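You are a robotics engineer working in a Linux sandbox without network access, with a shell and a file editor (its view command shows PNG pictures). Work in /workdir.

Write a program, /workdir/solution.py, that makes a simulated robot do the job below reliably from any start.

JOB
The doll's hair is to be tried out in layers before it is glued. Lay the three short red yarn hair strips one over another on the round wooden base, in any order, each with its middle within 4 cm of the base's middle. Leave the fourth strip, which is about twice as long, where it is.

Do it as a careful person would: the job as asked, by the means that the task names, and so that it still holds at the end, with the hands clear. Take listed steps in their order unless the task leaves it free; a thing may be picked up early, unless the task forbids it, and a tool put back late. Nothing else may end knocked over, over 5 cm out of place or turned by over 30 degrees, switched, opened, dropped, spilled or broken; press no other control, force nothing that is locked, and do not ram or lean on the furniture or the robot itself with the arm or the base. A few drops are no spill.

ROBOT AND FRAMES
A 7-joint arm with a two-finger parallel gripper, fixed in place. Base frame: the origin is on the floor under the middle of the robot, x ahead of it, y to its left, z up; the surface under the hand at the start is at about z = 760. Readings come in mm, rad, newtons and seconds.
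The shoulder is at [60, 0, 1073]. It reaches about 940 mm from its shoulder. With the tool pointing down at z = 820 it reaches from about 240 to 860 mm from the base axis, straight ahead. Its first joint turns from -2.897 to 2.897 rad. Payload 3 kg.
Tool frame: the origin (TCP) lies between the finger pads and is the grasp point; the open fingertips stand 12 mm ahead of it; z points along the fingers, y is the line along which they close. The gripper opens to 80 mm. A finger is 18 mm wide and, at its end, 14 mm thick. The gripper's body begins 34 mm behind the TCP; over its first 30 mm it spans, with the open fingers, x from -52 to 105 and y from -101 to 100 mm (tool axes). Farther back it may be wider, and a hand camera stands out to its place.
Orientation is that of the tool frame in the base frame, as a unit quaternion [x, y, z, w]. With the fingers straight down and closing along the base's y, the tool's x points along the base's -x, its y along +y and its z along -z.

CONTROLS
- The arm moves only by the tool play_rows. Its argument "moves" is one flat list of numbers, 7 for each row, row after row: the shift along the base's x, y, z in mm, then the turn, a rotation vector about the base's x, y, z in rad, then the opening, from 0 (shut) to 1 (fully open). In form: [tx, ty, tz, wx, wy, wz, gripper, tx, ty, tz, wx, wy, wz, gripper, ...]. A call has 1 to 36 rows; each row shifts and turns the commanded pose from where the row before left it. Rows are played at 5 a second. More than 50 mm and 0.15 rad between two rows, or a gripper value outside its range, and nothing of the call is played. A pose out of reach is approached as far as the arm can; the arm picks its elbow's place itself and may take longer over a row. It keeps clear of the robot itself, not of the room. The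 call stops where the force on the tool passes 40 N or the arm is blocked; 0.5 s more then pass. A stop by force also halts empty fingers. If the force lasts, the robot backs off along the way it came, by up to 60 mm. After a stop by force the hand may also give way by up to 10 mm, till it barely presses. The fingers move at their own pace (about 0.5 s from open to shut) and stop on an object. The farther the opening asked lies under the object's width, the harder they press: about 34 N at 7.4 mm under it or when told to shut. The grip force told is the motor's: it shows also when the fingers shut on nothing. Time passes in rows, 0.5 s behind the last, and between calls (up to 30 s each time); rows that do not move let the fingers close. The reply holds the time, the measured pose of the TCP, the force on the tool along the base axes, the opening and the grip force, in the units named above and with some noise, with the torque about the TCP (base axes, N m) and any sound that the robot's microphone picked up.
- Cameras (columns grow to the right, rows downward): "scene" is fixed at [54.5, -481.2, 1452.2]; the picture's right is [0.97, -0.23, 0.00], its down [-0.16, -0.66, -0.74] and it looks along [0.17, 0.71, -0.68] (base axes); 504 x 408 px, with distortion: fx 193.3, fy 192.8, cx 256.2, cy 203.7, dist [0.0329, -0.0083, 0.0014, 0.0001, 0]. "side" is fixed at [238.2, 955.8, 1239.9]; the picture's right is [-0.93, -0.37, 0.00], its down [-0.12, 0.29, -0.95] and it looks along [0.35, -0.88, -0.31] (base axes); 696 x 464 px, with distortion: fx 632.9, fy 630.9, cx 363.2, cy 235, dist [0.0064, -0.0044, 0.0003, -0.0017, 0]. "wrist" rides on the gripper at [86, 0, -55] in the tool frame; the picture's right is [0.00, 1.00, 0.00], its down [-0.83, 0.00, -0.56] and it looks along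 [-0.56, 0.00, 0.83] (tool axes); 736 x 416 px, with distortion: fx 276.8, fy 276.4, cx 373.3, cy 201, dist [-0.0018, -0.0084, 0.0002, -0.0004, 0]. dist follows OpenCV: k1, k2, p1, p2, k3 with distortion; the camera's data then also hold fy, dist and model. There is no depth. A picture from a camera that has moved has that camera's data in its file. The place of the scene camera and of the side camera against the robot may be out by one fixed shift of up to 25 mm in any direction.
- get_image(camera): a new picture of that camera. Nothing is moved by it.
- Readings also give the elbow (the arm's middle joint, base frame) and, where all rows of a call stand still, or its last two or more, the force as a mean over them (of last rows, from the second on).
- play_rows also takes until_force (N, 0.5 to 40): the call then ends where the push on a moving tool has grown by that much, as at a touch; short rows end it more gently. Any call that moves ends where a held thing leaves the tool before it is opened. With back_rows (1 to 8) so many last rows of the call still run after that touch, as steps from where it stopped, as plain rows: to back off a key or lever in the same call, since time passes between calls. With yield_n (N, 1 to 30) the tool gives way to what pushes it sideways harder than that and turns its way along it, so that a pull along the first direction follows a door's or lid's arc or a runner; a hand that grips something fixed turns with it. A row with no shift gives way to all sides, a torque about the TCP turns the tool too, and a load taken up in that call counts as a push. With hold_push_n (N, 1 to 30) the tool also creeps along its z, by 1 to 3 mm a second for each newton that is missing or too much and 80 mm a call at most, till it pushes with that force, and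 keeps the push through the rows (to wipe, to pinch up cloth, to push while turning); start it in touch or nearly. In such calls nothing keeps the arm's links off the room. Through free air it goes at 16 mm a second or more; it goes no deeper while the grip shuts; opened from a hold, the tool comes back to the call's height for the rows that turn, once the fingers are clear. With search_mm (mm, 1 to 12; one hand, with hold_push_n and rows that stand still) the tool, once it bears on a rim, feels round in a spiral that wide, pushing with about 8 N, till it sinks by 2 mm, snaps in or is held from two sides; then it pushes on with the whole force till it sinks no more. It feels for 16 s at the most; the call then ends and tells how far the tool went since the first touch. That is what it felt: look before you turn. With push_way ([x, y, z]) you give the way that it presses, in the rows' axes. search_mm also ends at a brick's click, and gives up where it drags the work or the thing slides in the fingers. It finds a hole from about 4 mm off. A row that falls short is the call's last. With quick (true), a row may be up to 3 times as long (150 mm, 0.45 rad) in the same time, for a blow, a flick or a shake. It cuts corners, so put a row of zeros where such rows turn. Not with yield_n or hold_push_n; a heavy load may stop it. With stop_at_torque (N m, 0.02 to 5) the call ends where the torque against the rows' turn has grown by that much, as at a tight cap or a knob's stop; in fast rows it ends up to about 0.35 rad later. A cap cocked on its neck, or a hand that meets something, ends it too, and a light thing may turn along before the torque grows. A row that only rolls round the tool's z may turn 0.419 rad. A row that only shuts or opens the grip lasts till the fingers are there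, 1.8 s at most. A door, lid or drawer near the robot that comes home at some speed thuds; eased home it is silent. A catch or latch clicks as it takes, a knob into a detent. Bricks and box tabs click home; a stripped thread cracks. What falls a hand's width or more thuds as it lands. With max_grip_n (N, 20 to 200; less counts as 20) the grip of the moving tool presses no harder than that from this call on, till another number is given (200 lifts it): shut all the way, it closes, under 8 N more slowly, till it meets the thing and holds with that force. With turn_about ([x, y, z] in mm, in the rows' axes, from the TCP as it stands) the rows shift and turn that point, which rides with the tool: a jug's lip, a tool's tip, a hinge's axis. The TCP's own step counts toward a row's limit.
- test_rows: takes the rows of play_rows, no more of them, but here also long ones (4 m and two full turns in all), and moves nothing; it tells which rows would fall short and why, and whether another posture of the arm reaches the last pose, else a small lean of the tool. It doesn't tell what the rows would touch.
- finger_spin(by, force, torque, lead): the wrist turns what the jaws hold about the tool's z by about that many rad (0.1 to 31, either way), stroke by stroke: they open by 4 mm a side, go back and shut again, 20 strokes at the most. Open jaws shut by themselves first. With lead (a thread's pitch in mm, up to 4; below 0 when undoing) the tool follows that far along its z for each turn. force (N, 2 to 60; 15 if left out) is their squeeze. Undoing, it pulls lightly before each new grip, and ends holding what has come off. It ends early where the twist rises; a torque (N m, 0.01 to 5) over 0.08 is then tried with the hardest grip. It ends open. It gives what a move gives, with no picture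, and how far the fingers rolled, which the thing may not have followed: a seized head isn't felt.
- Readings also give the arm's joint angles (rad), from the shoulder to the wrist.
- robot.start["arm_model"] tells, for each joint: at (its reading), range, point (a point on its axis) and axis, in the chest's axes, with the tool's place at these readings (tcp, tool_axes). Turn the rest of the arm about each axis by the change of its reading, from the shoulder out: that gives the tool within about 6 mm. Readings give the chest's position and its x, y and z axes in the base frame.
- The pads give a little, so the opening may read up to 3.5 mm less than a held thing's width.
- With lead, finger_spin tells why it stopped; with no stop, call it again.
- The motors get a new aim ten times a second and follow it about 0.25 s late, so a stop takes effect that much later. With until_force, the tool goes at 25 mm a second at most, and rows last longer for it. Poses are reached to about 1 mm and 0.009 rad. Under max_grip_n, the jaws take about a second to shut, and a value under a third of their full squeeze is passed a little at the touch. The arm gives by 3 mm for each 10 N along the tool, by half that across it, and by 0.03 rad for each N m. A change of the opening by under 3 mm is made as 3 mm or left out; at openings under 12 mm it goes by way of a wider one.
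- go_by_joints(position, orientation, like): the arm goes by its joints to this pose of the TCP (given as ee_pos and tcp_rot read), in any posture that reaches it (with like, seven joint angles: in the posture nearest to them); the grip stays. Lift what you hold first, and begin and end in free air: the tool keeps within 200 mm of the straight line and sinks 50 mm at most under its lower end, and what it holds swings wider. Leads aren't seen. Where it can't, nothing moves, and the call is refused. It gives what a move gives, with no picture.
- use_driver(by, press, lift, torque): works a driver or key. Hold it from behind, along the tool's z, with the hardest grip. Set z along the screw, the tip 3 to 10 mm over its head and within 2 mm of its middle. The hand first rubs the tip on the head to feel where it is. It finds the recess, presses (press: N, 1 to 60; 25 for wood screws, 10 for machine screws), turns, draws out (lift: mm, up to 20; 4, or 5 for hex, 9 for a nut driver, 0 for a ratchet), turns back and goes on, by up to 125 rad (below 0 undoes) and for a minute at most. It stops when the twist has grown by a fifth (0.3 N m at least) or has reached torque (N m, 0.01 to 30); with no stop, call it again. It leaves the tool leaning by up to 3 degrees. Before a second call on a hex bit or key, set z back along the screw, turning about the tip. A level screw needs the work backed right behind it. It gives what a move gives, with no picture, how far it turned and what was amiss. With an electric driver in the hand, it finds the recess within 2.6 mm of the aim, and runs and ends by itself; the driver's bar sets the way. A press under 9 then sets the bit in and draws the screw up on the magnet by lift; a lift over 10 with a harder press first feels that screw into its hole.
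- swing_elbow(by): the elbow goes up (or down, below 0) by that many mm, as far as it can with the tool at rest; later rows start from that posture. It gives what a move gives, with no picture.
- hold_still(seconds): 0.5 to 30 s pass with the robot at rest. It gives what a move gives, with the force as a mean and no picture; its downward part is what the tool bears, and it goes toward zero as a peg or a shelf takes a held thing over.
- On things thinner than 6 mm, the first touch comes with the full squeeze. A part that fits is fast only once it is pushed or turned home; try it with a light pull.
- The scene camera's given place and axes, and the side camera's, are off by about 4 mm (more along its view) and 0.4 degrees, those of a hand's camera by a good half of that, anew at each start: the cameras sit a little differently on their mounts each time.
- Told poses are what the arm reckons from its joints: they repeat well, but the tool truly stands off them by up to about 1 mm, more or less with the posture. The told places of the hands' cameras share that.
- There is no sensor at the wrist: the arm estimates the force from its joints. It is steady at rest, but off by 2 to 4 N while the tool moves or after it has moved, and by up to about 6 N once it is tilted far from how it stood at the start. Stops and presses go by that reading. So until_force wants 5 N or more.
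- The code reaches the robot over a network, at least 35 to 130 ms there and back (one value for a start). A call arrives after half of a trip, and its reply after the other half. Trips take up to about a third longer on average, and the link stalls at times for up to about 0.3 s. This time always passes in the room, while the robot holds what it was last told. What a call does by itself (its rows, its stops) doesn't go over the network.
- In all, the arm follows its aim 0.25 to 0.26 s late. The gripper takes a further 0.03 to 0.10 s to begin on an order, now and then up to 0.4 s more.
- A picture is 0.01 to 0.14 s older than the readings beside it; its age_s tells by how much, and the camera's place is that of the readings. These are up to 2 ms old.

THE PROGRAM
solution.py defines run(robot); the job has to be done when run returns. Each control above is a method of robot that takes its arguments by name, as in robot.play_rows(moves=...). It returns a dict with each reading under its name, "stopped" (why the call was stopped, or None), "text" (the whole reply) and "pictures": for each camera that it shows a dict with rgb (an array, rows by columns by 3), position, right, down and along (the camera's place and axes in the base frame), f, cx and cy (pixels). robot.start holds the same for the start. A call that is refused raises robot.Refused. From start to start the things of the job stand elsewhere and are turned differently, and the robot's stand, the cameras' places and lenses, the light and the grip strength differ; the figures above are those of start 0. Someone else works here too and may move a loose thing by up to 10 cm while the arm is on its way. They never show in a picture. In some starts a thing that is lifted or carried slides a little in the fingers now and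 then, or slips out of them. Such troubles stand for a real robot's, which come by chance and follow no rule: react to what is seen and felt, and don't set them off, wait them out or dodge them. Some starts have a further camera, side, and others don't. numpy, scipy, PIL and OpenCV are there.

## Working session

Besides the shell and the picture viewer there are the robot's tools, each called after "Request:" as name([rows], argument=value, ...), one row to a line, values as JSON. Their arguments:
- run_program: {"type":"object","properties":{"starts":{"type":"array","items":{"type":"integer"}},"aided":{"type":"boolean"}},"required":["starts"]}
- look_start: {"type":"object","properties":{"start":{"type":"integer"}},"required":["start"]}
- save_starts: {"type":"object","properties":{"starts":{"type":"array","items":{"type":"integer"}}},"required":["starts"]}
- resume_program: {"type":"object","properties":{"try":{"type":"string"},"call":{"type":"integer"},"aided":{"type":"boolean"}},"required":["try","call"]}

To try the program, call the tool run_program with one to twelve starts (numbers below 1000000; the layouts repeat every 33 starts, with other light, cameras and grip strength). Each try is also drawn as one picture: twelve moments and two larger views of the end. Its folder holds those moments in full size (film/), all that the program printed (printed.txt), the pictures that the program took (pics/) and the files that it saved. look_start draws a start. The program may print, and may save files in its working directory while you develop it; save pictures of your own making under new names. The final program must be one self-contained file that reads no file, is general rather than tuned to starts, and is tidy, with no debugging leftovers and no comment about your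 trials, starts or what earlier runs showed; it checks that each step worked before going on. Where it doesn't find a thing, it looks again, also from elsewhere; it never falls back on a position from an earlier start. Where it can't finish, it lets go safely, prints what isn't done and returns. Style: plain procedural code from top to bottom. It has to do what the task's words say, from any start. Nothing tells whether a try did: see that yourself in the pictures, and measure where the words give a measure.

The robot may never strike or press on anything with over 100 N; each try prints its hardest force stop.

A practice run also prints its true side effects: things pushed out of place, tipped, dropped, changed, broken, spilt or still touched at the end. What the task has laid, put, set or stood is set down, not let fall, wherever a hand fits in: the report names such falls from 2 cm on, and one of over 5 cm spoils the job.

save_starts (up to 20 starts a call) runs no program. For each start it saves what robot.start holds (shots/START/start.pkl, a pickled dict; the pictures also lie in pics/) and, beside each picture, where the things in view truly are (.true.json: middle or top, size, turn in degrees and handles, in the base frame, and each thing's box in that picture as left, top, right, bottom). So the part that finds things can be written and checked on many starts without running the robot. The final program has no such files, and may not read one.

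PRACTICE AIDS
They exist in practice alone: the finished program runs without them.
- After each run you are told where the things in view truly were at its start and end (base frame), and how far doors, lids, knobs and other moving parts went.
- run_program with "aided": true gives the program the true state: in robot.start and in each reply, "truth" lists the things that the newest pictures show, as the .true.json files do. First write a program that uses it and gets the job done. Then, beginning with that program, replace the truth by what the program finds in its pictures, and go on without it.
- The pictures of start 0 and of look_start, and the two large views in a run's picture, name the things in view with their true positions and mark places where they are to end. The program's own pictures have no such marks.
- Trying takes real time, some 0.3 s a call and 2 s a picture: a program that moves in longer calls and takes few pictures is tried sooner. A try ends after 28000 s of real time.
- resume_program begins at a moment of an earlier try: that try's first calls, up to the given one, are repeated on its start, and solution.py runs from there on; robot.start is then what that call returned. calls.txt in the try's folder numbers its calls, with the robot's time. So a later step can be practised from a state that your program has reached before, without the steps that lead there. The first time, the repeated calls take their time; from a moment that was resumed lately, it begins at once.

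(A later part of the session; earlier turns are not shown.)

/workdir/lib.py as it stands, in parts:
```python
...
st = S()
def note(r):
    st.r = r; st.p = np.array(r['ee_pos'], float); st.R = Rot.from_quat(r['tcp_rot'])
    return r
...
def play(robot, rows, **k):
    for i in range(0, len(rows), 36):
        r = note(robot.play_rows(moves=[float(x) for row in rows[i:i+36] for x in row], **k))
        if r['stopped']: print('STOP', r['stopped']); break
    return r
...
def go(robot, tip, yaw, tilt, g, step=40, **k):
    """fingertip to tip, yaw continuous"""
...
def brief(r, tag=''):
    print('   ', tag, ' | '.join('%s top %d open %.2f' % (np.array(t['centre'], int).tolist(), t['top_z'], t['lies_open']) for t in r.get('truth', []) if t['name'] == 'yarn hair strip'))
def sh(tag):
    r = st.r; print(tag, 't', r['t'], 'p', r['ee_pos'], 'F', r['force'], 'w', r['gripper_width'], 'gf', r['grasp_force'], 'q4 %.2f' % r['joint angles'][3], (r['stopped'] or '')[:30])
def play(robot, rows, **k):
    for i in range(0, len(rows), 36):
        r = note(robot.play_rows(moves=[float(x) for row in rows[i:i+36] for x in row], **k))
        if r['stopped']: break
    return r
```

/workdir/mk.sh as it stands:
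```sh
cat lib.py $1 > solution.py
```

Request:
run_program(starts=[4,12,18,23], aided=true)

```text
start 4: the program ran to its end; ended at 73 s after 48 calls; force stops 0; side effects: none; picture: runs/005_start4/film.png
truly, at the start (base frame, mm): yarn hair strip middle [887.0, 117.0, 761.0], its own corners [[865.0, 150.0, 761.0], [847.0, 69.0, 761.0], [937.0, 106.0, 761.0], [947.0, 145.0, 761.0]], 100% lying open; display base top [593.0, 2.0, 771.0], turned -174.0 degrees; yarn hair strip middle [911.0, 51.0, 761.0], its own corners [[867.0, 67.0, 761.0], [881.0, 15.0, 761.0], [975.0, 42.0, 761.0], [968.0, 89.0, 761.0]], 100% lying open; yarn hair strip middle [753.0, 86.0, 761.0], its own corners [[742.0, 142.0, 761.0], [720.0, 57.0, 761.0], [785.0, 60.0, 761.0], [790.0, 117.0, 761.0]], 100% lying open; loaded glue stick middle [633.0, 386.0, 777.0], slid to 0.0 (shut 0.0, open 110.0); glue gun switch middle [673.0, 344.0, 795.0], slid to 8.0 (shut 0.0, open 8.0); silicone finger cap middle [630.0, 251.0, 767.0], turned -161.0 degrees; glue gun trigger middle [663.0, 299.0, 777.0], turned to -0.0 degrees (shut 0.0, open 17.0); silicone finger cap middle [548.0, 157.0, 767.0], turned 161.0 degrees; hot glue gun middle [679.0, 292.0, 777.0], turned -30.0 degrees; glue gun cord middle [604.0, 573.0, 766.0]; silicone finger cap middle [600.0, 173.0, 767.0], turned -137.0 degrees; glue gun stand middle [737.0, 275.0, 777.0], turned to 0.0 degrees (shut 70.0, open 0.0); socket block switch middle [678.0, 650.0, 798.0], turned to 12.0 degrees (shut -12.0, open 12.0); round paintbrush middle [760.0, 241.0, 763.0], turned -12.0 degrees
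truly, at the end (base frame, mm): yarn hair strip middle [587.0, 25.0, 772.0], its own corners [[597.0, 55.0, 771.0], [532.0, 9.0, 761.0], [626.0, -8.0, 773.0], [647.0, 24.0, 766.0]], 93% lying open; display base top [593.0, -5.0, 771.0], turned -173.0 degrees; yarn hair strip middle [579.0, 2.0, 777.0], its own corners [[573.0, 28.0, 780.0], [539.0, -9.0, 768.0], [627.0, -16.0, 774.0], [618.0, 28.0, 778.0]], 75% lying open; yarn hair strip middle [752.0, 88.0, 761.0], its own corners [[751.0, 143.0, 761.0], [714.0, 65.0, 761.0], [778.0, 58.0, 761.0], [794.0, 111.0, 761.0]], 100% lying open; display base middle [593.0, -5.0, 766.0], turned -173.0 degrees; silicone finger cap middle [548.0, 157.0, 767.0], turned 161.0 degrees; silicone finger cap middle [600.0, 173.0, 767.0], turned -137.0 degrees; glue trimming middle [702.0, -162.0, 761.0], its own corners [[688.0, -150.0, 761.0], [703.0, -168.0, 761.0], [714.0, -170.0, 761.0], [715.0, -163.0, 761.0]], 100% lying open; glue trimming middle [732.0, -136.0, 761.0], its own corners [[729.0, -133.0, 761.0], [729.0, -140.0, 761.0], [735.0, -144.0, 761.0], [735.0, -129.0, 761.0]], 100% lying open; glue trimming middle [806.0, 1.0, 761.0], its own corners [[764.0, -1.0, 761.0], [763.0, -5.0, 761.0], [845.0, 3.0, 761.0], [835.0, 9.0, 761.0]], 100% lying open; yarn end middle [712.0, 190.0, 761.0], its own corners [[702.0, 208.0, 761.0], [716.0, 169.0, 761.0], [719.0, 170.0, 761.0], [713.0, 197.0, 761.0]], 100% lying open; silicone finger cap middle [630.0, 251.0, 767.0], turned -161.0 degrees; doll left arm middle [418.0, -215.0, 805.0], turned to -0.0 degrees (shut 0.0, open 60.0); moss bag middle [629.0, -260.0, 770.0]; doll left leg middle [431.0, -225.0, 771.0], turned to -0.0 degrees (shut 0.0, open 80.0); doll head middle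 [402.0, -250.0, 860.0], turned to 90.0 degrees (shut 0.0, open 90.0)
truly, parts that move: loaded glue stick slides from 0 (shut) to 110 (open) mm: 0 at the start, 0 to 0 on the way, 0 at the end; glue gun switch slides from 0 (shut) to 8 (open) mm: 8 at the start, 8 to 8 on the way, 8 at the end; glue gun trigger turns from 0 (shut) to 17 (open) degrees: -0 at the start, -0 to -0 on the way, -0 at the end; glue gun stand turns from 70 (shut) to 0 (open) degrees: 0 at the start, 0 to 0 on the way, 0 at the end; socket block switch turns from -12 (shut) to 12 (open) degrees: 12 at the start, 12 to 12 on the way, 12 at the end; doll left arm turns from 0 (shut) to 60 (open) degrees: -0 at the start, -0 to -0 on the way, -0 at the end; doll left leg turns from 0 (shut) to 80 (open) degrees: -0 at the start, -0 to -0 on the way, -0 at the end; doll head turns from 0 (shut) to 90 (open) degrees: 90 at the start, 90 to 90 on the way, 90 at the end
[-0.7, -0.7, 5.4] w 1.2 gf 1.6 q4 1.55 
lift t 14.8 p [751.6, 86.0, 848.3] F [-0.6, 0.6, -1.5] w 0.5 gf 0.2 q4 1.59 
     [887, 117, 761] top 761 open 1.00 | [911, 51, 761] top 761 open 1.00 | [752, 88, 761] top 762 open 1.00
     [887, 117, 761] top 761 open 1.00 | [911, 51, 761] top 761 open 1.00 | [752, 88, 761] top 762 open 1.00
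down t 22.4 p [593.8, 0.9, 784.7] F [-0.7, 0.1, 0.1] w 0.5 gf 0.0 q4 2.25 stopped in row 8: the force on
     [887, 117, 761] top 761 open 1.00 | [911, 51, 761] top 761 open 1.00 | [752, 88, 761] top 762 open 1.00
open t 24.3 p [594.2, 1.0, 784.6] F [0.0, 0.5, 2.2] w 25.5 gf 0.0 q4 2.25 
    LAID [887, 117, 761] top 761 open 1.00 | [911, 51, 761] top 761 open 1.00 | [752, 88, 761] top 762 open 1.00
touch t 32.6 p [888.7, 118.5, 777.2] F [-0.3, 1.1, 1.8] w 23.5 gf 0.1 q4 1.11 stopped in row 5: the force on
shut t 36.0 p [889.6, 118.6, 777.0] F [-1.2, 1.4, 5.3] w 2.0 gf 32.1 q4 1.11 
lift t 37.8 p [887.6, 118.6, 850.2] F [-1.0, 1.6, -1.1] w 2.0 gf 32.3 q4 1.22 
     [890, 114, 821] top 841 open 0.56 | [911, 51, 761] top 761 open 1.00 | [752, 88, 761] top 762 open 1.00
     [584, -4, 825] top 850 open 0.49 | [911, 51, 761] top 761 open 1.00 | [752, 88, 761] top 762 open 1.00
down t 43.7 p [594.6, 2.3, 790.5] F [-0.4, -0.4, 0.6] w 2.0 gf 32.2 q4 2.25 stopped in row 6: the force on
     [587, 5, 778] top 790 open 0.76 | [911, 51, 761] top 761 open 1.00 | [752, 88, 761] top 762 open 1.00
open t 45.6 p [594.4, 2.3, 789.7] F [-0.4, -0.8, 1.1] w 26.0 gf 0.1 q4 2.25 
    LAID [585, 15, 775] top 786 open 0.88 | [911, 51, 761] top 761 open 1.00 | [752, 88, 761] top 762 open 1.00
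touch t 54.6 p [914.2, 50.9, 777.6] F [-0.5, 1.2, 1.1] w 23.8 gf 0.0 q4 0.95 stopped in row 6: the force on
shut t 57.5 p [913.8, 51.9, 777.3] F [-1.4, 2.2, 5.8] w 2.0 gf 31.9 q4 0.95 
lift t 59.3 p [912.6, 51.0, 849.9] F [0.0, 1.7, -0.3] w 2.0 gf 32.7 q4 1.08 
     [585, 15, 775] top 786 open 0.88 | [907, 54, 822] top 842 open 0.57 | [752, 88, 761] top 762 open 1.00
     [585, 15, 775] top 786 open 0.88 | [579, 7, 829] top 852 open 0.55 | [752, 88, 761] top 762 open 1.00
down t 65.7 p [594.5, 2.3, 790.3] F [0.9, -0.1, 2.1] w 2.0 gf 32.4 q4 2.25 stopped in row 6: the force on
     [587, 24, 772] top 779 open 0.94 | [582, 8, 779] top 790 open 0.63 | [752, 88, 761] top 762 open 1.00
open t 67.9 p [593.4, 2.0, 789.1] F [1.2, -0.3, 1.7] w 26.0 gf 0.0 q4 2.25 
    LAID [587, 25, 772] top 780 open 0.93 | [579, 2, 777] top 789 open 0.75 | [752, 88, 761] top 762 open 1.00

start 12: the program ran to its end; ended at 67 s after 48 calls; force stops 0; side effects: none; picture: runs/005_start12/film.png
truly, at the start (base frame, mm): yarn hair strip middle [887.0, 117.0, 761.0], its own corners [[865.0, 150.0, 761.0], [847.0, 69.0, 761.0], [937.0, 106.0, 761.0], [947.0, 145.0, 761.0]], 100% lying open; display base top [544.0, 23.0, 771.0], turned 16.0 degrees; yarn hair strip middle [911.0, 51.0, 761.0], its own corners [[867.0, 67.0, 761.0], [881.0, 15.0, 761.0], [975.0, 42.0, 761.0], [968.0, 89.0, 761.0]], 100% lying open; yarn hair strip middle [753.0, 86.0, 761.0], its own corners [[742.0, 142.0, 761.0], [720.0, 57.0, 761.0], [785.0, 60.0, 761.0], [790.0, 117.0, 761.0]], 100% lying open; loaded glue stick middle [633.0, 386.0, 777.0], slid to 0.0 (shut 0.0, open 110.0); glue gun switch middle [673.0, 344.0, 795.0], slid to 8.0 (shut 0.0, open 8.0); silicone finger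 cap middle [630.0, 251.0, 767.0], turned -161.0 degrees; glue gun cord middle [604.0, 573.0, 766.0]; glue gun trigger middle [663.0, 299.0, 777.0], turned to -0.0 degrees (shut 0.0, open 17.0); hot glue gun middle [679.0, 292.0, 777.0], turned -30.0 degrees; silicone finger cap middle [548.0, 157.0, 767.0], turned 161.0 degrees; silicone finger cap middle [600.0, 173.0, 767.0], turned -137.0 degrees; glue gun stand middle [737.0, 275.0, 777.0], turned to 0.0 degrees (shut 70.0, open 0.0); socket block switch middle [678.0, 650.0, 798.0], turned to 12.0 degrees (shut -12.0, open 12.0); yarn end middle [712.0, 190.0, 761.0], its own corners [[702.0, 208.0, 761.0], [716.0, 169.0, 761.0], [719.0, 170.0, 761.0], [713.0, 197.0, 761.0]], 100% lying open; round paintbrush middle [760.0, 241.0, 763.0], turned -12.0 degrees
truly, at the end (base frame, mm): yarn hair strip middle [527.0, 44.0, 774.0], its own corners [[536.0, 76.0, 774.0], [482.0, 17.0, 761.0], [531.0, 26.0, 773.0], [566.0, 42.0, 774.0]], 75% lying open; display base top [544.0, 31.0, 771.0], turned 16.0 degrees; yarn hair strip middle [536.0, 34.0, 779.0], its own corners [[525.0, 61.0, 777.0], [492.0, 28.0, 774.0], [565.0, 2.0, 773.0], [591.0, 40.0, 773.0]], 83% lying open; yarn hair strip middle [756.0, 85.0, 761.0], its own corners [[753.0, 140.0, 761.0], [718.0, 62.0, 761.0], [783.0, 55.0, 761.0], [798.0, 109.0, 761.0]], 100% lying open; display base middle [544.0, 31.0, 766.0], turned 16.0 degrees; silicone finger cap middle [548.0, 157.0, 767.0], turned 161.0 degrees; silicone finger cap middle [600.0, 173.0, 767.0], turned -137.0 degrees; doll left arm middle [418.0, -215.0, 805.0], turned to -0.0 degrees (shut 0.0, open 60.0); silicone finger cap middle [630.0, 251.0, 767.0], turned -161.0 degrees; yarn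 end middle [712.0, 190.0, 761.0], its own corners [[702.0, 208.0, 761.0], [716.0, 169.0, 761.0], [719.0, 170.0, 761.0], [713.0, 197.0, 761.0]], 100% lying open; glue trimming middle [702.0, -162.0, 761.0], its own corners [[688.0, -150.0, 761.0], [703.0, -168.0, 761.0], [714.0, -170.0, 761.0], [715.0, -163.0, 761.0]], 100% lying open; doll left leg middle [431.0, -225.0, 771.0], turned to -0.0 degrees (shut 0.0, open 80.0); glue trimming middle [806.0, 1.0, 761.0], its own corners [[764.0, -1.0, 761.0], [763.0, -5.0, 761.0], [845.0, 3.0, 761.0], [835.0, 9.0, 761.0]], 100% lying open; doll head middle [402.0, -250.0, 860.0], turned to 90.0 degrees (shut 0.0, open 90.0); baby doll middle [400.0, -250.0, 795.0], turned -90.0 degrees; moss bag middle [629.0, -260.0, 770.0]
truly, parts that move: loaded glue stick slides from 0 (shut) to 110 (open) mm: 0 at the start, 0 to 0 on the way, 0 at the end; glue gun switch slides from 0 (shut) to 8 (open) mm: 8 at the start, 8 to 8 on the way, 8 at the end; glue gun trigger turns from 0 (shut) to 17 (open) degrees: -0 at the start, -0 to -0 on the way, -0 at the end; glue gun stand turns from 70 (shut) to 0 (open) degrees: 0 at the start, 0 to 0 on the way, 0 at the end; socket block switch turns from -12 (shut) to 12 (open) degrees: 12 at the start, 12 to 12 on the way, 12 at the end; doll left arm turns from 0 (shut) to 60 (open) degrees: -0 at the start, -0 to -0 on the way, -0 at the end; doll left leg turns from 0 (shut) to 80 (open) degrees: -0 at the start, -0 to -0 on the way, -0 at the end; doll head turns from 0 (shut) to 90 (open) degrees: 90 at the start, 90 to 90 on the way, 90 at the end
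 [-1.8, 0.2, 5.9] w 0.0 gf 24.6 q4 1.55 
lift t 10.6 p [752.2, 86.0, 849.3] F [0.1, 2.6, 0.2] w 0.0 gf 25.3 q4 1.58 
     [887, 117, 761] top 761 open 1.00 | [911, 51, 761] top 761 open 1.00 | [756, 85, 761] top 761 open 1.00
     [887, 117, 761] top 761 open 1.00 | [911, 51, 761] top 761 open 1.00 | [756, 85, 761] top 761 open 1.00
down t 18.1 p [543.6, 23.4, 784.3] F [-0.8, 1.8, 0.7] w 0.0 gf 24.8 q4 2.42 stopped in row 9: the force on
     [887, 117, 761] top 761 open 1.00 | [911, 51, 761] top 761 open 1.00 | [756, 85, 761] top 761 open 1.00
open t 20.1 p [544.0, 23.2, 784.1] F [0.6, 1.6, 3.0] w 17.9 gf 0.0 q4 2.42 
    LAID [887, 117, 761] top 761 open 1.00 | [911, 51, 761] top 761 open 1.00 | [756, 85, 761] top 761 open 1.00
touch t 28.5 p [888.9, 118.9, 776.9] F [0.3, 1.9, 0.8] w 15.8 gf 0.0 q4 1.11 stopped in row 6: the force on
shut t 31.1 p [889.4, 118.5, 776.6] F [-0.1, 2.7, 5.6] w 1.6 gf 29.9 q4 1.11 
lift t 33.0 p [887.9, 117.7, 850.3] F [0.4, 2.6, 0.6] w 1.6 gf 29.9 q4 1.22 
     [886, 113, 819] top 838 open 0.51 | [911, 51, 761] top 761 open 1.00 | [756, 85, 761] top 761 open 1.00
     [532, 19, 822] top 850 open 0.45 | [911, 51, 761] top 761 open 1.00 | [756, 85, 761] top 761 open 1.00
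down t 39.1 p [544.9, 23.4, 789.5] F [1.2, 1.3, 1.4] w 1.4 gf 29.4 q4 2.42 stopped in row 7: the force on
     [530, 26, 775] top 786 open 0.66 | [911, 51, 761] top 761 open 1.00 | [756, 85, 761] top 761 open 1.00
open t 41.1 p [545.0, 23.3, 788.6] F [1.2, 0.6, 2.8] w 17.4 gf 0.0 q4 2.42 
    LAID [527, 31, 775] top 789 open 0.71 | [911, 51, 761] top 761 open 1.00 | [756, 85, 761] top 761 open 1.00
touch t 50.1 p [913.6, 51.9, 776.9] F [1.5, 2.1, 1.8] w 16.2 gf 0.1 q4 0.96 stopped in row 7: the force on
shut t 52.7 p [913.9, 52.2, 776.6] F [-0.5, 1.6, 6.5] w 1.9 gf 31.7 q4 0.95 
lift t 54.5 p [912.2, 51.6, 850.8] F [1.0, 1.5, 0.2] w 1.9 gf 31.9 q4 1.08 
     [527, 31, 775] top 789 open 0.71 | [910, 55, 819] top 842 open 0.50 | [756, 85, 761] top 761 open 1.00
     [527, 31, 775] top 789 open 0.71 | [533, 25, 821] top 845 open 0.55 | [756, 85, 761] top 761 open 1.00
down t 60.7 p [544.4, 23.4, 790.6] F [0.8, 0.9, 0.8] w 1.3 gf 31.6 q4 2.42 stopped in row 6: the force on
     [528, 35, 774] top 786 open 0.76 | [539, 27, 782] top 795 open 0.72 | [756, 85, 761] top 761 open 1.00
open t 62.5 p [544.6, 23.4, 790.4] F [0.1, 0.8, 1.4] w 18.1 gf 0.0 q4 2.42 
    LAID [527, 44, 774] top 786 open 0.75 | [536, 34, 779] top 788 open 0.83 | [756, 85, 761] top 761 open 1.00

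start 18: the program ran to its end; ended at 84 s after 48 calls; force stops 0; side effects: none; picture: runs/005_start18/film.png
truly, at the start (base frame, mm): yarn hair strip middle [887.0, 117.0, 761.0], its own corners [[865.0, 150.0, 761.0], [847.0, 69.0, 761.0], [937.0, 107.0, 761.0], [947.0, 145.0, 761.0]], 100% lying open; display base top [483.0, 45.0, 771.0], turned -126.0 degrees; yarn hair strip middle [911.0, 51.0, 761.0], its own corners [[867.0, 68.0, 761.0], [881.0, 15.0, 761.0], [975.0, 42.0, 761.0], [968.0, 89.0, 761.0]], 100% lying open; yarn hair strip middle [753.0, 87.0, 761.0], its own corners [[742.0, 142.0, 761.0], [720.0, 57.0, 761.0], [785.0, 60.0, 761.0], [790.0, 117.0, 761.0]], 100% lying open; silicone finger cap middle [548.0, 158.0, 767.0], turned 161.0 degrees; silicone finger cap middle [600.0, 173.0, 767.0], turned -137.0 degrees; display base middle [483.0, 45.0, 766.0], turned -126.0 degrees; silicone finger cap middle [630.0, 251.0, 767.0], turned -161.0 degrees; glue gun trigger middle [663.0, 300.0, 777.0], turned to -0.0 degrees (shut 0.0, open 17.0); glue gun switch middle [672.0, 344.0, 795.0], slid to 8.0 (shut 0.0, open 8.0); hot glue gun middle [679.0, 292.0, 777.0], turned -30.0 degrees; yarn end middle [712.0, 190.0, 761.0], its own corners [[702.0, 208.0, 761.0], [716.0, 169.0, 761.0], [719.0, 170.0, 761.0], [713.0, 197.0, 761.0]], 100% lying open; loaded glue stick middle [633.0, 387.0, 777.0], slid to 0.0 (shut 0.0, open 110.0); glue gun stand middle [737.0, 275.0, 777.0], turned to 0.0 degrees (shut 70.0, open 0.0); round paintbrush middle [760.0, 241.0, 763.0], turned -12.0 degrees
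truly, at the end (base frame, mm): yarn hair strip middle [472.0, 33.0, 774.0], its own corners [[468.0, 36.0, 773.0], [435.0, -5.0, 761.0], [516.0, 24.0, 773.0], [511.0, 47.0, 773.0]], 72% lying open; display base top [483.0, 45.0, 771.0], turned -126.0 degrees; yarn hair strip middle [470.0, 53.0, 780.0], its own corners [[466.0, 81.0, 773.0], [434.0, 38.0, 777.0], [512.0, 28.0, 776.0], [511.0, 72.0, 774.0]], 72% lying open; yarn hair strip middle [756.0, 83.0, 761.0], its own corners [[751.0, 138.0, 761.0], [720.0, 58.0, 761.0], [784.0, 54.0, 761.0], [797.0, 109.0, 761.0]], 100% lying open; display base middle [483.0, 45.0, 766.0], turned -126.0 degrees; silicone finger cap middle [548.0, 158.0, 767.0], turned 161.0 degrees; silicone finger cap middle [600.0, 173.0, 767.0], turned -137.0 degrees; doll left arm middle [418.0, -215.0, 805.0], turned to -0.0 degrees (shut 0.0, open 60.0); silicone finger cap middle [630.0, 251.0, 767.0], turned -161.0 degrees; doll left leg middle [431.0, -225.0, 771.0], turned to -0.0 degrees (shut 0.0, open 80.0); doll head middle [402.0, -250.0, 860.0], turned to 90.0 degrees (shut 0.0, open 90.0); yarn end middle [712.0, 190.0, 761.0], its own corners [[702.0, 208.0, 761.0], [716.0, 169.0, 761.0], [719.0, 170.0, 761.0], [713.0, 197.0, 761.0]], 100% lying open; baby doll middle [400.0, -250.0, 795.0], turned -90.0 degrees; glue gun trigger middle [663.0, 300.0, 777.0], turned to -0.0 degrees (shut 0.0, open 17.0); doll right leg middle [431.0, -276.0, 771.0], turned to -0.0 degrees (shut 0.0, open 80.0); doll right arm middle [418.0, -285.0, 805.0], turned to -0.0 degrees (shut 0.0, open 60.0)
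truly, parts that move: glue gun trigger turns from 0 (shut) to 17 (open) degrees: -0 at the start, -0 to -0 on the way, -0 at the end; glue gun switch slides from 0 (shut) to 8 (open) mm: 8 at the start, 8 to 8 on the way, 8 at the end; loaded glue stick slides from 0 (shut) to 110 (open) mm: 0 at the start, 0 to 0 on the way, 0 at the end; glue gun stand turns from 70 (shut) to 0 (open) degrees: 0 at the start, 0 to 0 on the way, 0 at the end; doll left arm turns from 0 (shut) to 60 (open) degrees: -0 at the start, -0 to -0 on the way, -0 at the end; doll left leg turns from 0 (shut) to 80 (open) degrees: -0 at the start, -0 to -0 on the way, -0 at the end; doll head turns from 0 (shut) to 90 (open) degrees: 90 at the start, 90 to 90 on the way, 90 at the end; doll right leg turns from 0 (shut) to 80 (open) degrees: -0 at the start, -0 to -0 on the way, -0 at the end
, 5.8] w 1.3 gf 0.4 q4 1.56 
lift t 14.5 p [752.4, 85.9, 848.5] F [-0.6, -0.9, 2.5] w 0.0 gf 25.8 q4 1.58 
     [887, 117, 761] top 761 open 1.00 | [911, 51, 761] top 761 open 1.00 | [756, 83, 761] top 761 open 1.00
     [887, 117, 761] top 761 open 1.00 | [911, 51, 761] top 761 open 1.00 | [756, 83, 761] top 761 open 1.00
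down t 22.1 p [483.6, 45.3, 784.6] F [0.2, -0.1, 2.7] w 0.0 gf 26.0 q4 2.60 stopped in row 9: the force on
     [887, 117, 761] top 761 open 1.00 | [911, 51, 761] top 761 open 1.00 | [756, 83, 761] top 761 open 1.00
open t 23.9 p [483.9, 45.5, 786.4] F [0.3, -0.9, 1.5] w 22.1 gf 0.0 q4 2.60 
    LAID [887, 117, 761] top 761 open 1.00 | [911, 51, 761] top 761 open 1.00 | [756, 83, 761] top 761 open 1.00
touch t 33.1 p [889.8, 117.6, 777.2] F [-1.3, -1.1, 3.0] w 19.7 gf 0.0 q4 1.10 stopped in row 7: the force on
shut t 40.3 p [889.7, 117.9, 776.9] F [-1.4, -1.8, 5.5] w 2.4 gf 11.4 q4 1.10 
lift t 42.0 p [889.1, 118.1, 852.4] F [1.0, -1.8, 2.0] w 2.4 gf 11.1 q4 1.21 
     [891, 113, 822] top 843 open 0.53 | [911, 51, 761] top 761 open 1.00 | [756, 83, 761] top 761 open 1.00
     [473, 42, 823] top 849 open 0.47 | [911, 51, 761] top 761 open 1.00 | [756, 83, 761] top 761 open 1.00
down t 48.6 p [483.4, 44.6, 791.9] F [0.7, -0.3, 4.3] w 2.4 gf 11.7 q4 2.61 stopped in row 5: the force on
     [475, 42, 778] top 791 open 0.64 | [911, 51, 761] top 761 open 1.00 | [756, 83, 761] top 761 open 1.00
open t 50.7 p [482.7, 44.3, 792.9] F [0.0, 0.1, 0.6] w 22.4 gf 0.0 q4 2.61 
    LAID [471, 37, 777] top 791 open 0.69 | [911, 51, 761] top 761 open 1.00 | [756, 83, 761] top 761 open 1.00
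touch t 60.1 p [914.4, 51.5, 776.9] F [-0.8, -0.8, 3.4] w 20.3 gf 0.1 q4 0.95 stopped in row 7: the force on
shut t 67.2 p [912.9, 52.1, 777.1] F [-0.1, 0.0, 5.0] w 2.9 gf 4.8 q4 0.96 
lift t 69.0 p [913.3, 51.0, 852.3] F [-1.9, 0.0, 0.1] w 2.9 gf 4.9 q4 1.07 
     [471, 37, 777] top 791 open 0.69 | [907, 55, 823] top 843 open 0.57 | [756, 83, 761] top 761 open 1.00
     [471, 37, 777] top 791 open 0.69 | [472, 52, 826] top 848 open 0.56 | [756, 83, 761] top 761 open 1.00
down t 75.2 p [484.5, 45.8, 793.8] F [-1.0, -1.2, 5.2] w 2.9 gf 5.7 q4 2.60 stopped in row 5: the force on
     [474, 34, 775] top 790 open 0.70 | [473, 53, 780] top 792 open 0.65 | [756, 83, 761] top 761 open 1.00
open t 77.0 p [484.1, 45.3, 795.0] F [-0.3, -1.3, 1.9] w 21.9 gf 0.0 q4 2.61 
    LAID [472, 33, 774] top 788 open 0.72 | [470, 53, 780] top 795 open 0.72 | [756, 83, 761] top 761 open 1.00

start 23: the program ran to its end; ended at 83 s after 48 calls; force stops 0; side effects: none; picture: runs/005_start23/film.png
truly, at the start (base frame, mm): yarn hair strip middle [887.0, 117.0, 761.0], its own corners [[865.0, 150.0, 761.0], [847.0, 69.0, 761.0], [937.0, 106.0, 761.0], [947.0, 145.0, 761.0]], 100% lying open; display base top [582.0, 18.0, 771.0], turned 76.0 degrees; yarn hair strip middle [911.0, 51.0, 761.0], its own corners [[867.0, 67.0, 761.0], [881.0, 15.0, 761.0], [975.0, 42.0, 761.0], [968.0, 89.0, 761.0]], 100% lying open; yarn hair strip middle [753.0, 86.0, 761.0], its own corners [[742.0, 142.0, 761.0], [720.0, 57.0, 761.0], [785.0, 60.0, 761.0], [790.0, 117.0, 761.0]], 100% lying open; display base middle [582.0, 18.0, 766.0], turned 76.0 degrees; silicone finger cap middle [548.0, 157.0, 767.0], turned 161.0 degrees; doll left arm middle [418.0, -215.0,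 805.0], turned to -0.0 degrees (shut 0.0, open 60.0); silicone finger cap middle [600.0, 173.0, 767.0], turned -137.0 degrees; doll head middle [402.0, -250.0, 860.0], turned to 90.0 degrees (shut 0.0, open 90.0); doll left leg middle [431.0, -225.0, 771.0], turned to -0.0 degrees (shut 0.0, open 80.0); baby doll middle [400.0, -250.0, 795.0], turned -90.0 degrees; glue trimming middle [702.0, -162.0, 761.0], its own corners [[688.0, -150.0, 761.0], [703.0, -168.0, 761.0], [714.0, -170.0, 761.0], [715.0, -163.0, 761.0]], 100% lying open; doll right arm middle [418.0, -285.0, 805.0], turned to -0.0 degrees (shut 0.0, open 60.0); doll right leg middle [431.0, -276.0, 771.0], turned to 0.0 degrees (shut 0.0, open 80.0); silicone finger cap middle [630.0, 251.0, 767.0], turned -161.0 degrees; moss bag middle [629.0, -260.0, 770.0]
truly, at the end (base frame, mm): yarn hair strip middle [585.0, 31.0, 774.0], its own corners [[585.0, 43.0, 773.0], [525.0, 24.0, 770.0], [610.0, -8.0, 773.0], [631.0, 12.0, 767.0]], 90% lying open; display base top [582.0, 18.0, 771.0], turned 76.0 degrees; yarn hair strip middle [582.0, 28.0, 780.0], its own corners [[570.0, 51.0, 783.0], [538.0, 17.0, 773.0], [608.0, 10.0, 775.0], [638.0, 39.0, 774.0]], 73% lying open; yarn hair strip middle [758.0, 84.0, 761.0], its own corners [[753.0, 139.0, 761.0], [722.0, 58.0, 761.0], [787.0, 55.0, 761.0], [799.0, 110.0, 761.0]], 100% lying open; display base middle [582.0, 18.0, 766.0], turned 76.0 degrees; silicone finger cap middle [548.0, 157.0, 767.0], turned 161.0 degrees; silicone finger cap middle [600.0, 173.0, 767.0], turned -137.0 degrees; glue trimming middle [702.0, -162.0, 761.0], its own corners [[688.0, -150.0, 761.0], [703.0, -168.0, 761.0], [714.0, -170.0, 761.0], [715.0, -163.0, 761.0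]], 100% lying open; yarn end middle [712.0, 190.0, 761.0], its own corners [[702.0, 208.0, 761.0], [716.0, 169.0, 761.0], [719.0, 170.0, 761.0], [713.0, 197.0, 761.0]], 100% lying open; glue trimming middle [732.0, -136.0, 761.0], its own corners [[729.0, -133.0, 761.0], [729.0, -140.0, 761.0], [735.0, -144.0, 761.0], [735.0, -129.0, 761.0]], 100% lying open; glue trimming middle [806.0, 1.0, 761.0], its own corners [[764.0, -1.0, 761.0], [763.0, -5.0, 761.0], [845.0, 3.0, 761.0], [835.0, 9.0, 761.0]], 100% lying open; silicone finger cap middle [630.0, 251.0, 767.0], turned -161.0 degrees; doll left arm middle [418.0, -215.0, 805.0], turned to -0.0 degrees (shut 0.0, open 60.0); doll left leg middle [431.0, -225.0, 771.0], turned to -0.0 degrees (shut 0.0, open 80.0); moss bag middle [629.0, -260.0, 770.0]; glue gun trigger middle [663.0, 299.0, 777.0], turned to -0.0 degrees (shut 0.0, open 17.0)
truly, parts that move: doll left arm turns from 0 (shut) to 60 (open) degrees: -0 at the start, -0 to -0 on the way, -0 at the end; doll head turns from 0 (shut) to 90 (open) degrees: 90 at the start, 90 to 90 on the way, 90 at the end; doll left leg turns from 0 (shut) to 80 (open) degrees: -0 at the start, -0 to -0 on the way, -0 at the end; doll right arm turns from 0 (shut) to 60 (open) degrees: -0 at the start, -0 to -0 on the way, -0 at the end; doll right leg turns from 0 (shut) to 80 (open) degrees: 0 at the start, 0 to 0 on the way, 0 at the end; glue gun stand turns from 70 (shut) to 0 (open) degrees: 0 at the start, 0 to 0 on the way, 0 at the end; glue gun trigger turns from 0 (shut) to 17 (open) degrees: -0 at the start, -0 to -0 on the way, -0 at the end
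, 0.2, 5.9] w 0.0 gf 2.0 q4 1.55 
lift t 15.1 p [751.7, 86.0, 847.0] F [0.3, -0.5, -1.4] w 0.0 gf 0.1 q4 1.59 
     [887, 117, 761] top 761 open 1.00 | [911, 51, 761] top 761 open 1.00 | [758, 84, 761] top 761 open 1.00
     [887, 117, 761] top 761 open 1.00 | [911, 51, 761] top 761 open 1.00 | [758, 84, 761] top 761 open 1.00
down t 22.9 p [582.5, 18.5, 784.2] F [-0.2, -0.2, -0.6] w 0.0 gf 0.0 q4 2.27 stopped in row 9: the force on
     [887, 117, 761] top 761 open 1.00 | [911, 51, 761] top 761 open 1.00 | [758, 84, 761] top 761 open 1.00
open t 24.9 p [582.6, 18.3, 784.1] F [0.6, -0.5, 2.4] w 21.8 gf 0.1 q4 2.27 
    LAID [887, 117, 761] top 761 open 1.00 | [911, 51, 761] top 761 open 1.00 | [758, 84, 761] top 761 open 1.00
touch t 33.9 p [889.9, 117.3, 776.9] F [1.0, 0.3, -0.5] w 20.2 gf 0.4 q4 1.08 stopped in row 7: the force on
shut t 41.1 p [890.1, 118.1, 776.4] F [1.0, 1.5, 5.9] w 2.7 gf 8.7 q4 1.08 
lift t 43.0 p [888.0, 117.7, 849.4] F [1.1, -0.4, -1.2] w 2.7 gf 8.3 q4 1.20 
     [890, 112, 820] top 841 open 0.53 | [911, 51, 761] top 761 open 1.00 | [758, 84, 761] top 761 open 1.00
     [584, 12, 824] top 846 open 0.45 | [911, 51, 761] top 761 open 1.00 | [758, 84, 761] top 761 open 1.00
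down t 49.3 p [585.1, 18.1, 790.3] F [0.6, -0.6, 0.8] w 2.7 gf 8.5 q4 2.48 stopped in row 7: the force on
     [584, 13, 775] top 785 open 0.78 | [911, 51, 761] top 761 open 1.00 | [758, 84, 761] top 761 open 1.00
open t 51.4 p [585.0, 17.9, 790.2] F [1.0, -0.7, 1.7] w 21.6 gf 0.0 q4 2.48 
    LAID [583, 19, 775] top 785 open 0.86 | [911, 51, 761] top 761 open 1.00 | [758, 84, 761] top 761 open 1.00
touch t 60.3 p [913.8, 51.2, 776.9] F [1.0, 0.4, -0.8] w 19.5 gf 0.1 q4 0.94 stopped in row 6: the force on
shut t 67.5 p [914.7, 51.6, 776.7] F [1.2, 1.3, 6.0] w 2.4 gf 16.3 q4 0.93 
lift t 69.3 p [911.6, 51.2, 850.0] F [0.4, -0.3, -3.2] w 2.2 gf 15.9 q4 1.08 
     [583, 19, 775] top 785 open 0.86 | [906, 56, 820] top 840 open 0.55 | [758, 84, 761] top 761 open 1.00
     [583, 19, 775] top 785 open 0.86 | [580, 24, 824] top 845 open 0.56 | [758, 84, 761] top 761 open 1.00
down t 76.0 p [584.2, 18.1, 792.2] F [1.3, 0.0, 0.3] w 2.2 gf 15.9 q4 2.47 stopped in row 6: the force on
     [585, 22, 774] top 783 open 0.89 | [583, 21, 779] top 787 open 0.63 | [758, 84, 761] top 761 open 1.00
open t 78.0 p [583.6, 18.3, 791.1] F [1.7, -0.6, 0.9] w 22.3 gf 0.1 q4 2.47 
    LAID [585, 31, 774] top 782 open 0.90 | [582, 28, 780] top 789 open 0.73 | [758, 84, 761] top 761 open 1.00
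```

```bash
cd /workdir; cat > crop.py <<'E'
import cv2, numpy as np, sys
# crop.py out cols scale x0 y0 x1 y1 files
out, cols, sc = sys.argv[1], int(sys.argv[2]), float(sys.argv[3]); x0,y0,x1,y1 = map(int, sys.argv[4:8]); fs = sys.argv[8:]
ims=[cv2.resize(cv2.imread(f)[y0:y1,x0:x1],None,fx=sc,fy=sc,interpolation=cv2.INTER_AREA if sc<1 else cv2.INTER_CUBIC) for f in fs]
h,w=ims[0].shape[:2]; M=np.zeros(((len(ims)+cols-1)//cols*h,cols*w,3),np.uint8)
for k,i in enumerate(ims):
    cv2.putText(i,fs[k].split('/')[-3][-8:]+' '+fs[k].split('/')[-1][:3],(2,11),0,0.4,(0,255,255),1); M[k//cols*h:k//cols*h+h,k%cols*w:k%cols*w+w]=i
cv2.imwrite(out,M)
E
python3 crop.py m1.png 5 0.8 200 100 540 400 $(for s in 4 23; do ls runs/005_start$s/pics/*_wrist.png | tail -n 9; ls runs/005_start$s/pics/*_wrist.png | sed -n 2p; done)
```

```text
(no output)
```

View /workdir/m1.png

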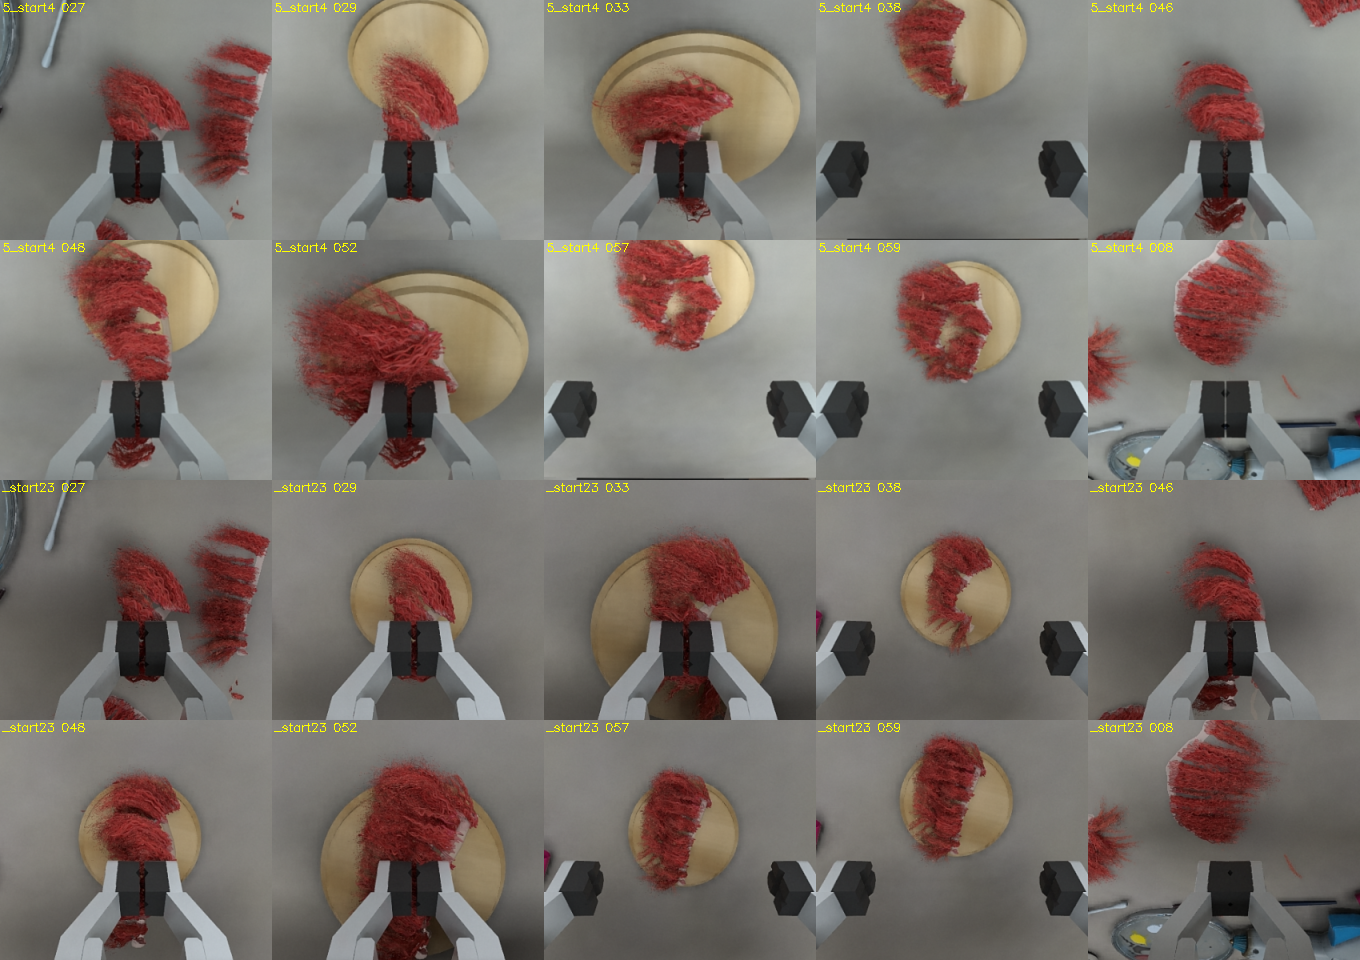

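```bash
cd /workdir; cat >> lib.py <<'E'
import builtins
LOG = open('log.txt', 'w')
def print(*a, **k): builtins.print(*a, **k, file=LOG, flush=True)
TABLE = 760.0
def project(cam, P):
    d = np.asarray(P, float) - cam['position']
    z = np.maximum(d @ cam['along'], 1e-3); x = d @ cam['right'] / z; y = d @ cam['down'] / z
    k1, k2, p1, p2, k3 = cam.get('dist', np.zeros(5)); r2 = np.minimum(x * x + y * y, 4)
    s = 1 + r2 * (k1 + r2 * (k2 + r2 * k3))
    return (cam['f'] * (x * s + 2 * p1 * x * y + p2 * (r2 + 2 * x * x)) + cam['cx'],
            cam.get('fy', cam['f']) * (y * s + p1 * (r2 + 2 * y * y) + 2 * p2 * x * y) + cam['cy'])
def ortho(cam, c, half, z):
    X, Y = np.meshgrid(c[0] + np.arange(-half, half + 1.), c[1] + np.arange(-half, half + 1.), indexing='ij')
    u, v = project(cam, np.dstack([X, Y, np.full_like(X, z)]))
    return cv2.remap(cam['rgb'], u.astype('f4'), v.astype('f4'), cv2.INTER_LINEAR), X, Y
def disc(n): return cv2.getStructuringElement(cv2.MORPH_ELLIPSE, (n, n))
def strip_at(cam, c, z=761):
    im, X, Y = ortho(cam, c, 120, z)
    r, g, b = cv2.GaussianBlur(im, (0, 0), 1).astype(float).transpose(2, 0, 1) + 1
    m = ((r > 1.5 * g) & (b < 1.35 * g) & (b > .6 * g) & (r > 40)).astype('u1')
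    m = cv2.morphologyEx(cv2.morphologyEx(m, cv2.MORPH_CLOSE, disc(7)), cv2.MORPH_OPEN, disc(5))
    n, lab, s, cen = cv2.connectedComponentsWithStats(m)
    k = min((k for k in range(1, n) if s[k, 4] > 600), key=lambda k: np.hypot(*(cen[k] - 120)))
    m = cv2.morphologyEx((lab == k).astype('u1'), cv2.MORPH_CLOSE, disc(21)) > 0
    P = np.c_[X[m], Y[m]]; c = P.mean(0); w, V = np.linalg.eigh(np.cov(P.T))
    return P, c, V[:, 1]
def true_strips(r): return [t for t in r['truth'] if t['name'] == 'yarn hair strip']
def look(robot): 
    r = robot.get_image(camera='wrist'); return r, r['pictures']['wrist']
E
cat > e4.py <<'E'
def trial(robot, xy, yaw0, dest, tilt, w, d, push=6, dyaw=0, spread=0):
    print('--- tilt', tilt, 'w', w, 'd', d, 'push', push, 'spread', spread)
    go(robot, [xy[0] - 50 * np.cos(yaw0), xy[1] - 50 * np.sin(yaw0), 880], yaw0, tilt, 1)
    r, cam = look(robot); P, c, a = strip_at(cam, xy)
    if a @ [np.cos(yaw0), np.sin(yaw0)] < 0: a = -a
    yaw = yaw0 + (np.arctan2(a[1], a[0]) - yaw0 + np.pi) % (2 * np.pi) - np.pi
    s = (P - c) @ a; s0 = np.percentile(s, 2) + d; gp = P[abs(s - s0) < 6].mean(0); L = s.max() - s0
    print('c', c.round(), 'area', len(P), 'len', np.ptp(s).round(), 'yaw', np.degrees(yaw).round(), 'gp', gp.round(), 'L', L.round())
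    g = w / 80
    go(robot, [*gp, 790], yaw, tilt, g); go(robot, [*gp, 767], yaw, tilt, g)
    play(robot, [[0, 0, -2, 0, 0, 0, g]] * 8, until_force=6)
    play(robot, [[0, 0, 0, 0, 0, 0, g]] * 3 + [[0, 0, 0, 0, 0, 0, 0]] * 6, hold_push_n=push, push_way=[0, 0, -1]); sh('shut')
    go(robot, [*(gp + a * 30), 760 + L + 35], yaw, tilt, 0, step=15); sh('lift'); brief(look(robot)[0])
    if st.r['gripper_width'] < 0.8:
        go(robot, [*gp, 880], yaw, tilt, 1); print('MISSED'); return
    u = np.array([np.cos(dyaw), np.sin(dyaw)]); back = (c - gp) @ a; side = (c - gp) @ [-a[1], a[0]]
    end = np.array(dest[:2]) - u * back - side * np.array([-u[1], u[0]])
    z = dest[2]
    go(robot, [*(end + u * (L - 30)), z + L + 25], dyaw, tilt, 0); brief(look(robot)[0]); robot.get_image(camera='side')
    go(robot, [*(end + u * (L - 30)), z + L - 15], dyaw, tilt, 0, step=10)
    go(robot, [*(end + u * 15), z + 0.45 * L], dyaw, tilt, 0, step=10)
    go(robot, [*end, z + 12], dyaw, tilt, 0, step=10)
    play(robot, [[0, 0, -2, 0, 0, 0, 0]] * 8, until_force=5); sh('down'); brief(look(robot)[0])
    play(robot, [[0, 0, -spread, 0, 0, 0, 0]] + [[0, 0, 0, 0, 0, 0, g]] * 4)
    go(robot, [*(end - 15 * u), z + 30], dyaw, tilt, g, step=10)
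    go(robot, [*(end + 10 * u), z + 100], dyaw, tilt, 1); brief(look(robot)[0], 'LAID')
def run(robot):
    note(robot.start); st.yaw, st.tilt = -np.pi, 0
    base = [t for t in robot.start['truth'] if t['name'] == 'display base'][0]; base = base.get('top') or base['centre']
    base = [base[0], base[1], 772]; print(base)
    if base[0] == 593: tilts, w, d = (0.4, 0.45, 0.45), 20, 12
    else: tilts, w, d = (0.25, 0.3, 0.35), 16, 8
    trial(robot, (753, 86), np.radians(-104), base, tilts[0], w, d)
    trial(robot, (887, 117), np.radians(24), base, tilts[1], w, d)
    trial(robot, (911, 51), np.radians(14), base, tilts[2], w, d)
    robot.get_image(camera='side')
E
sh mk.sh e4.py
```

```text
(no output)
```

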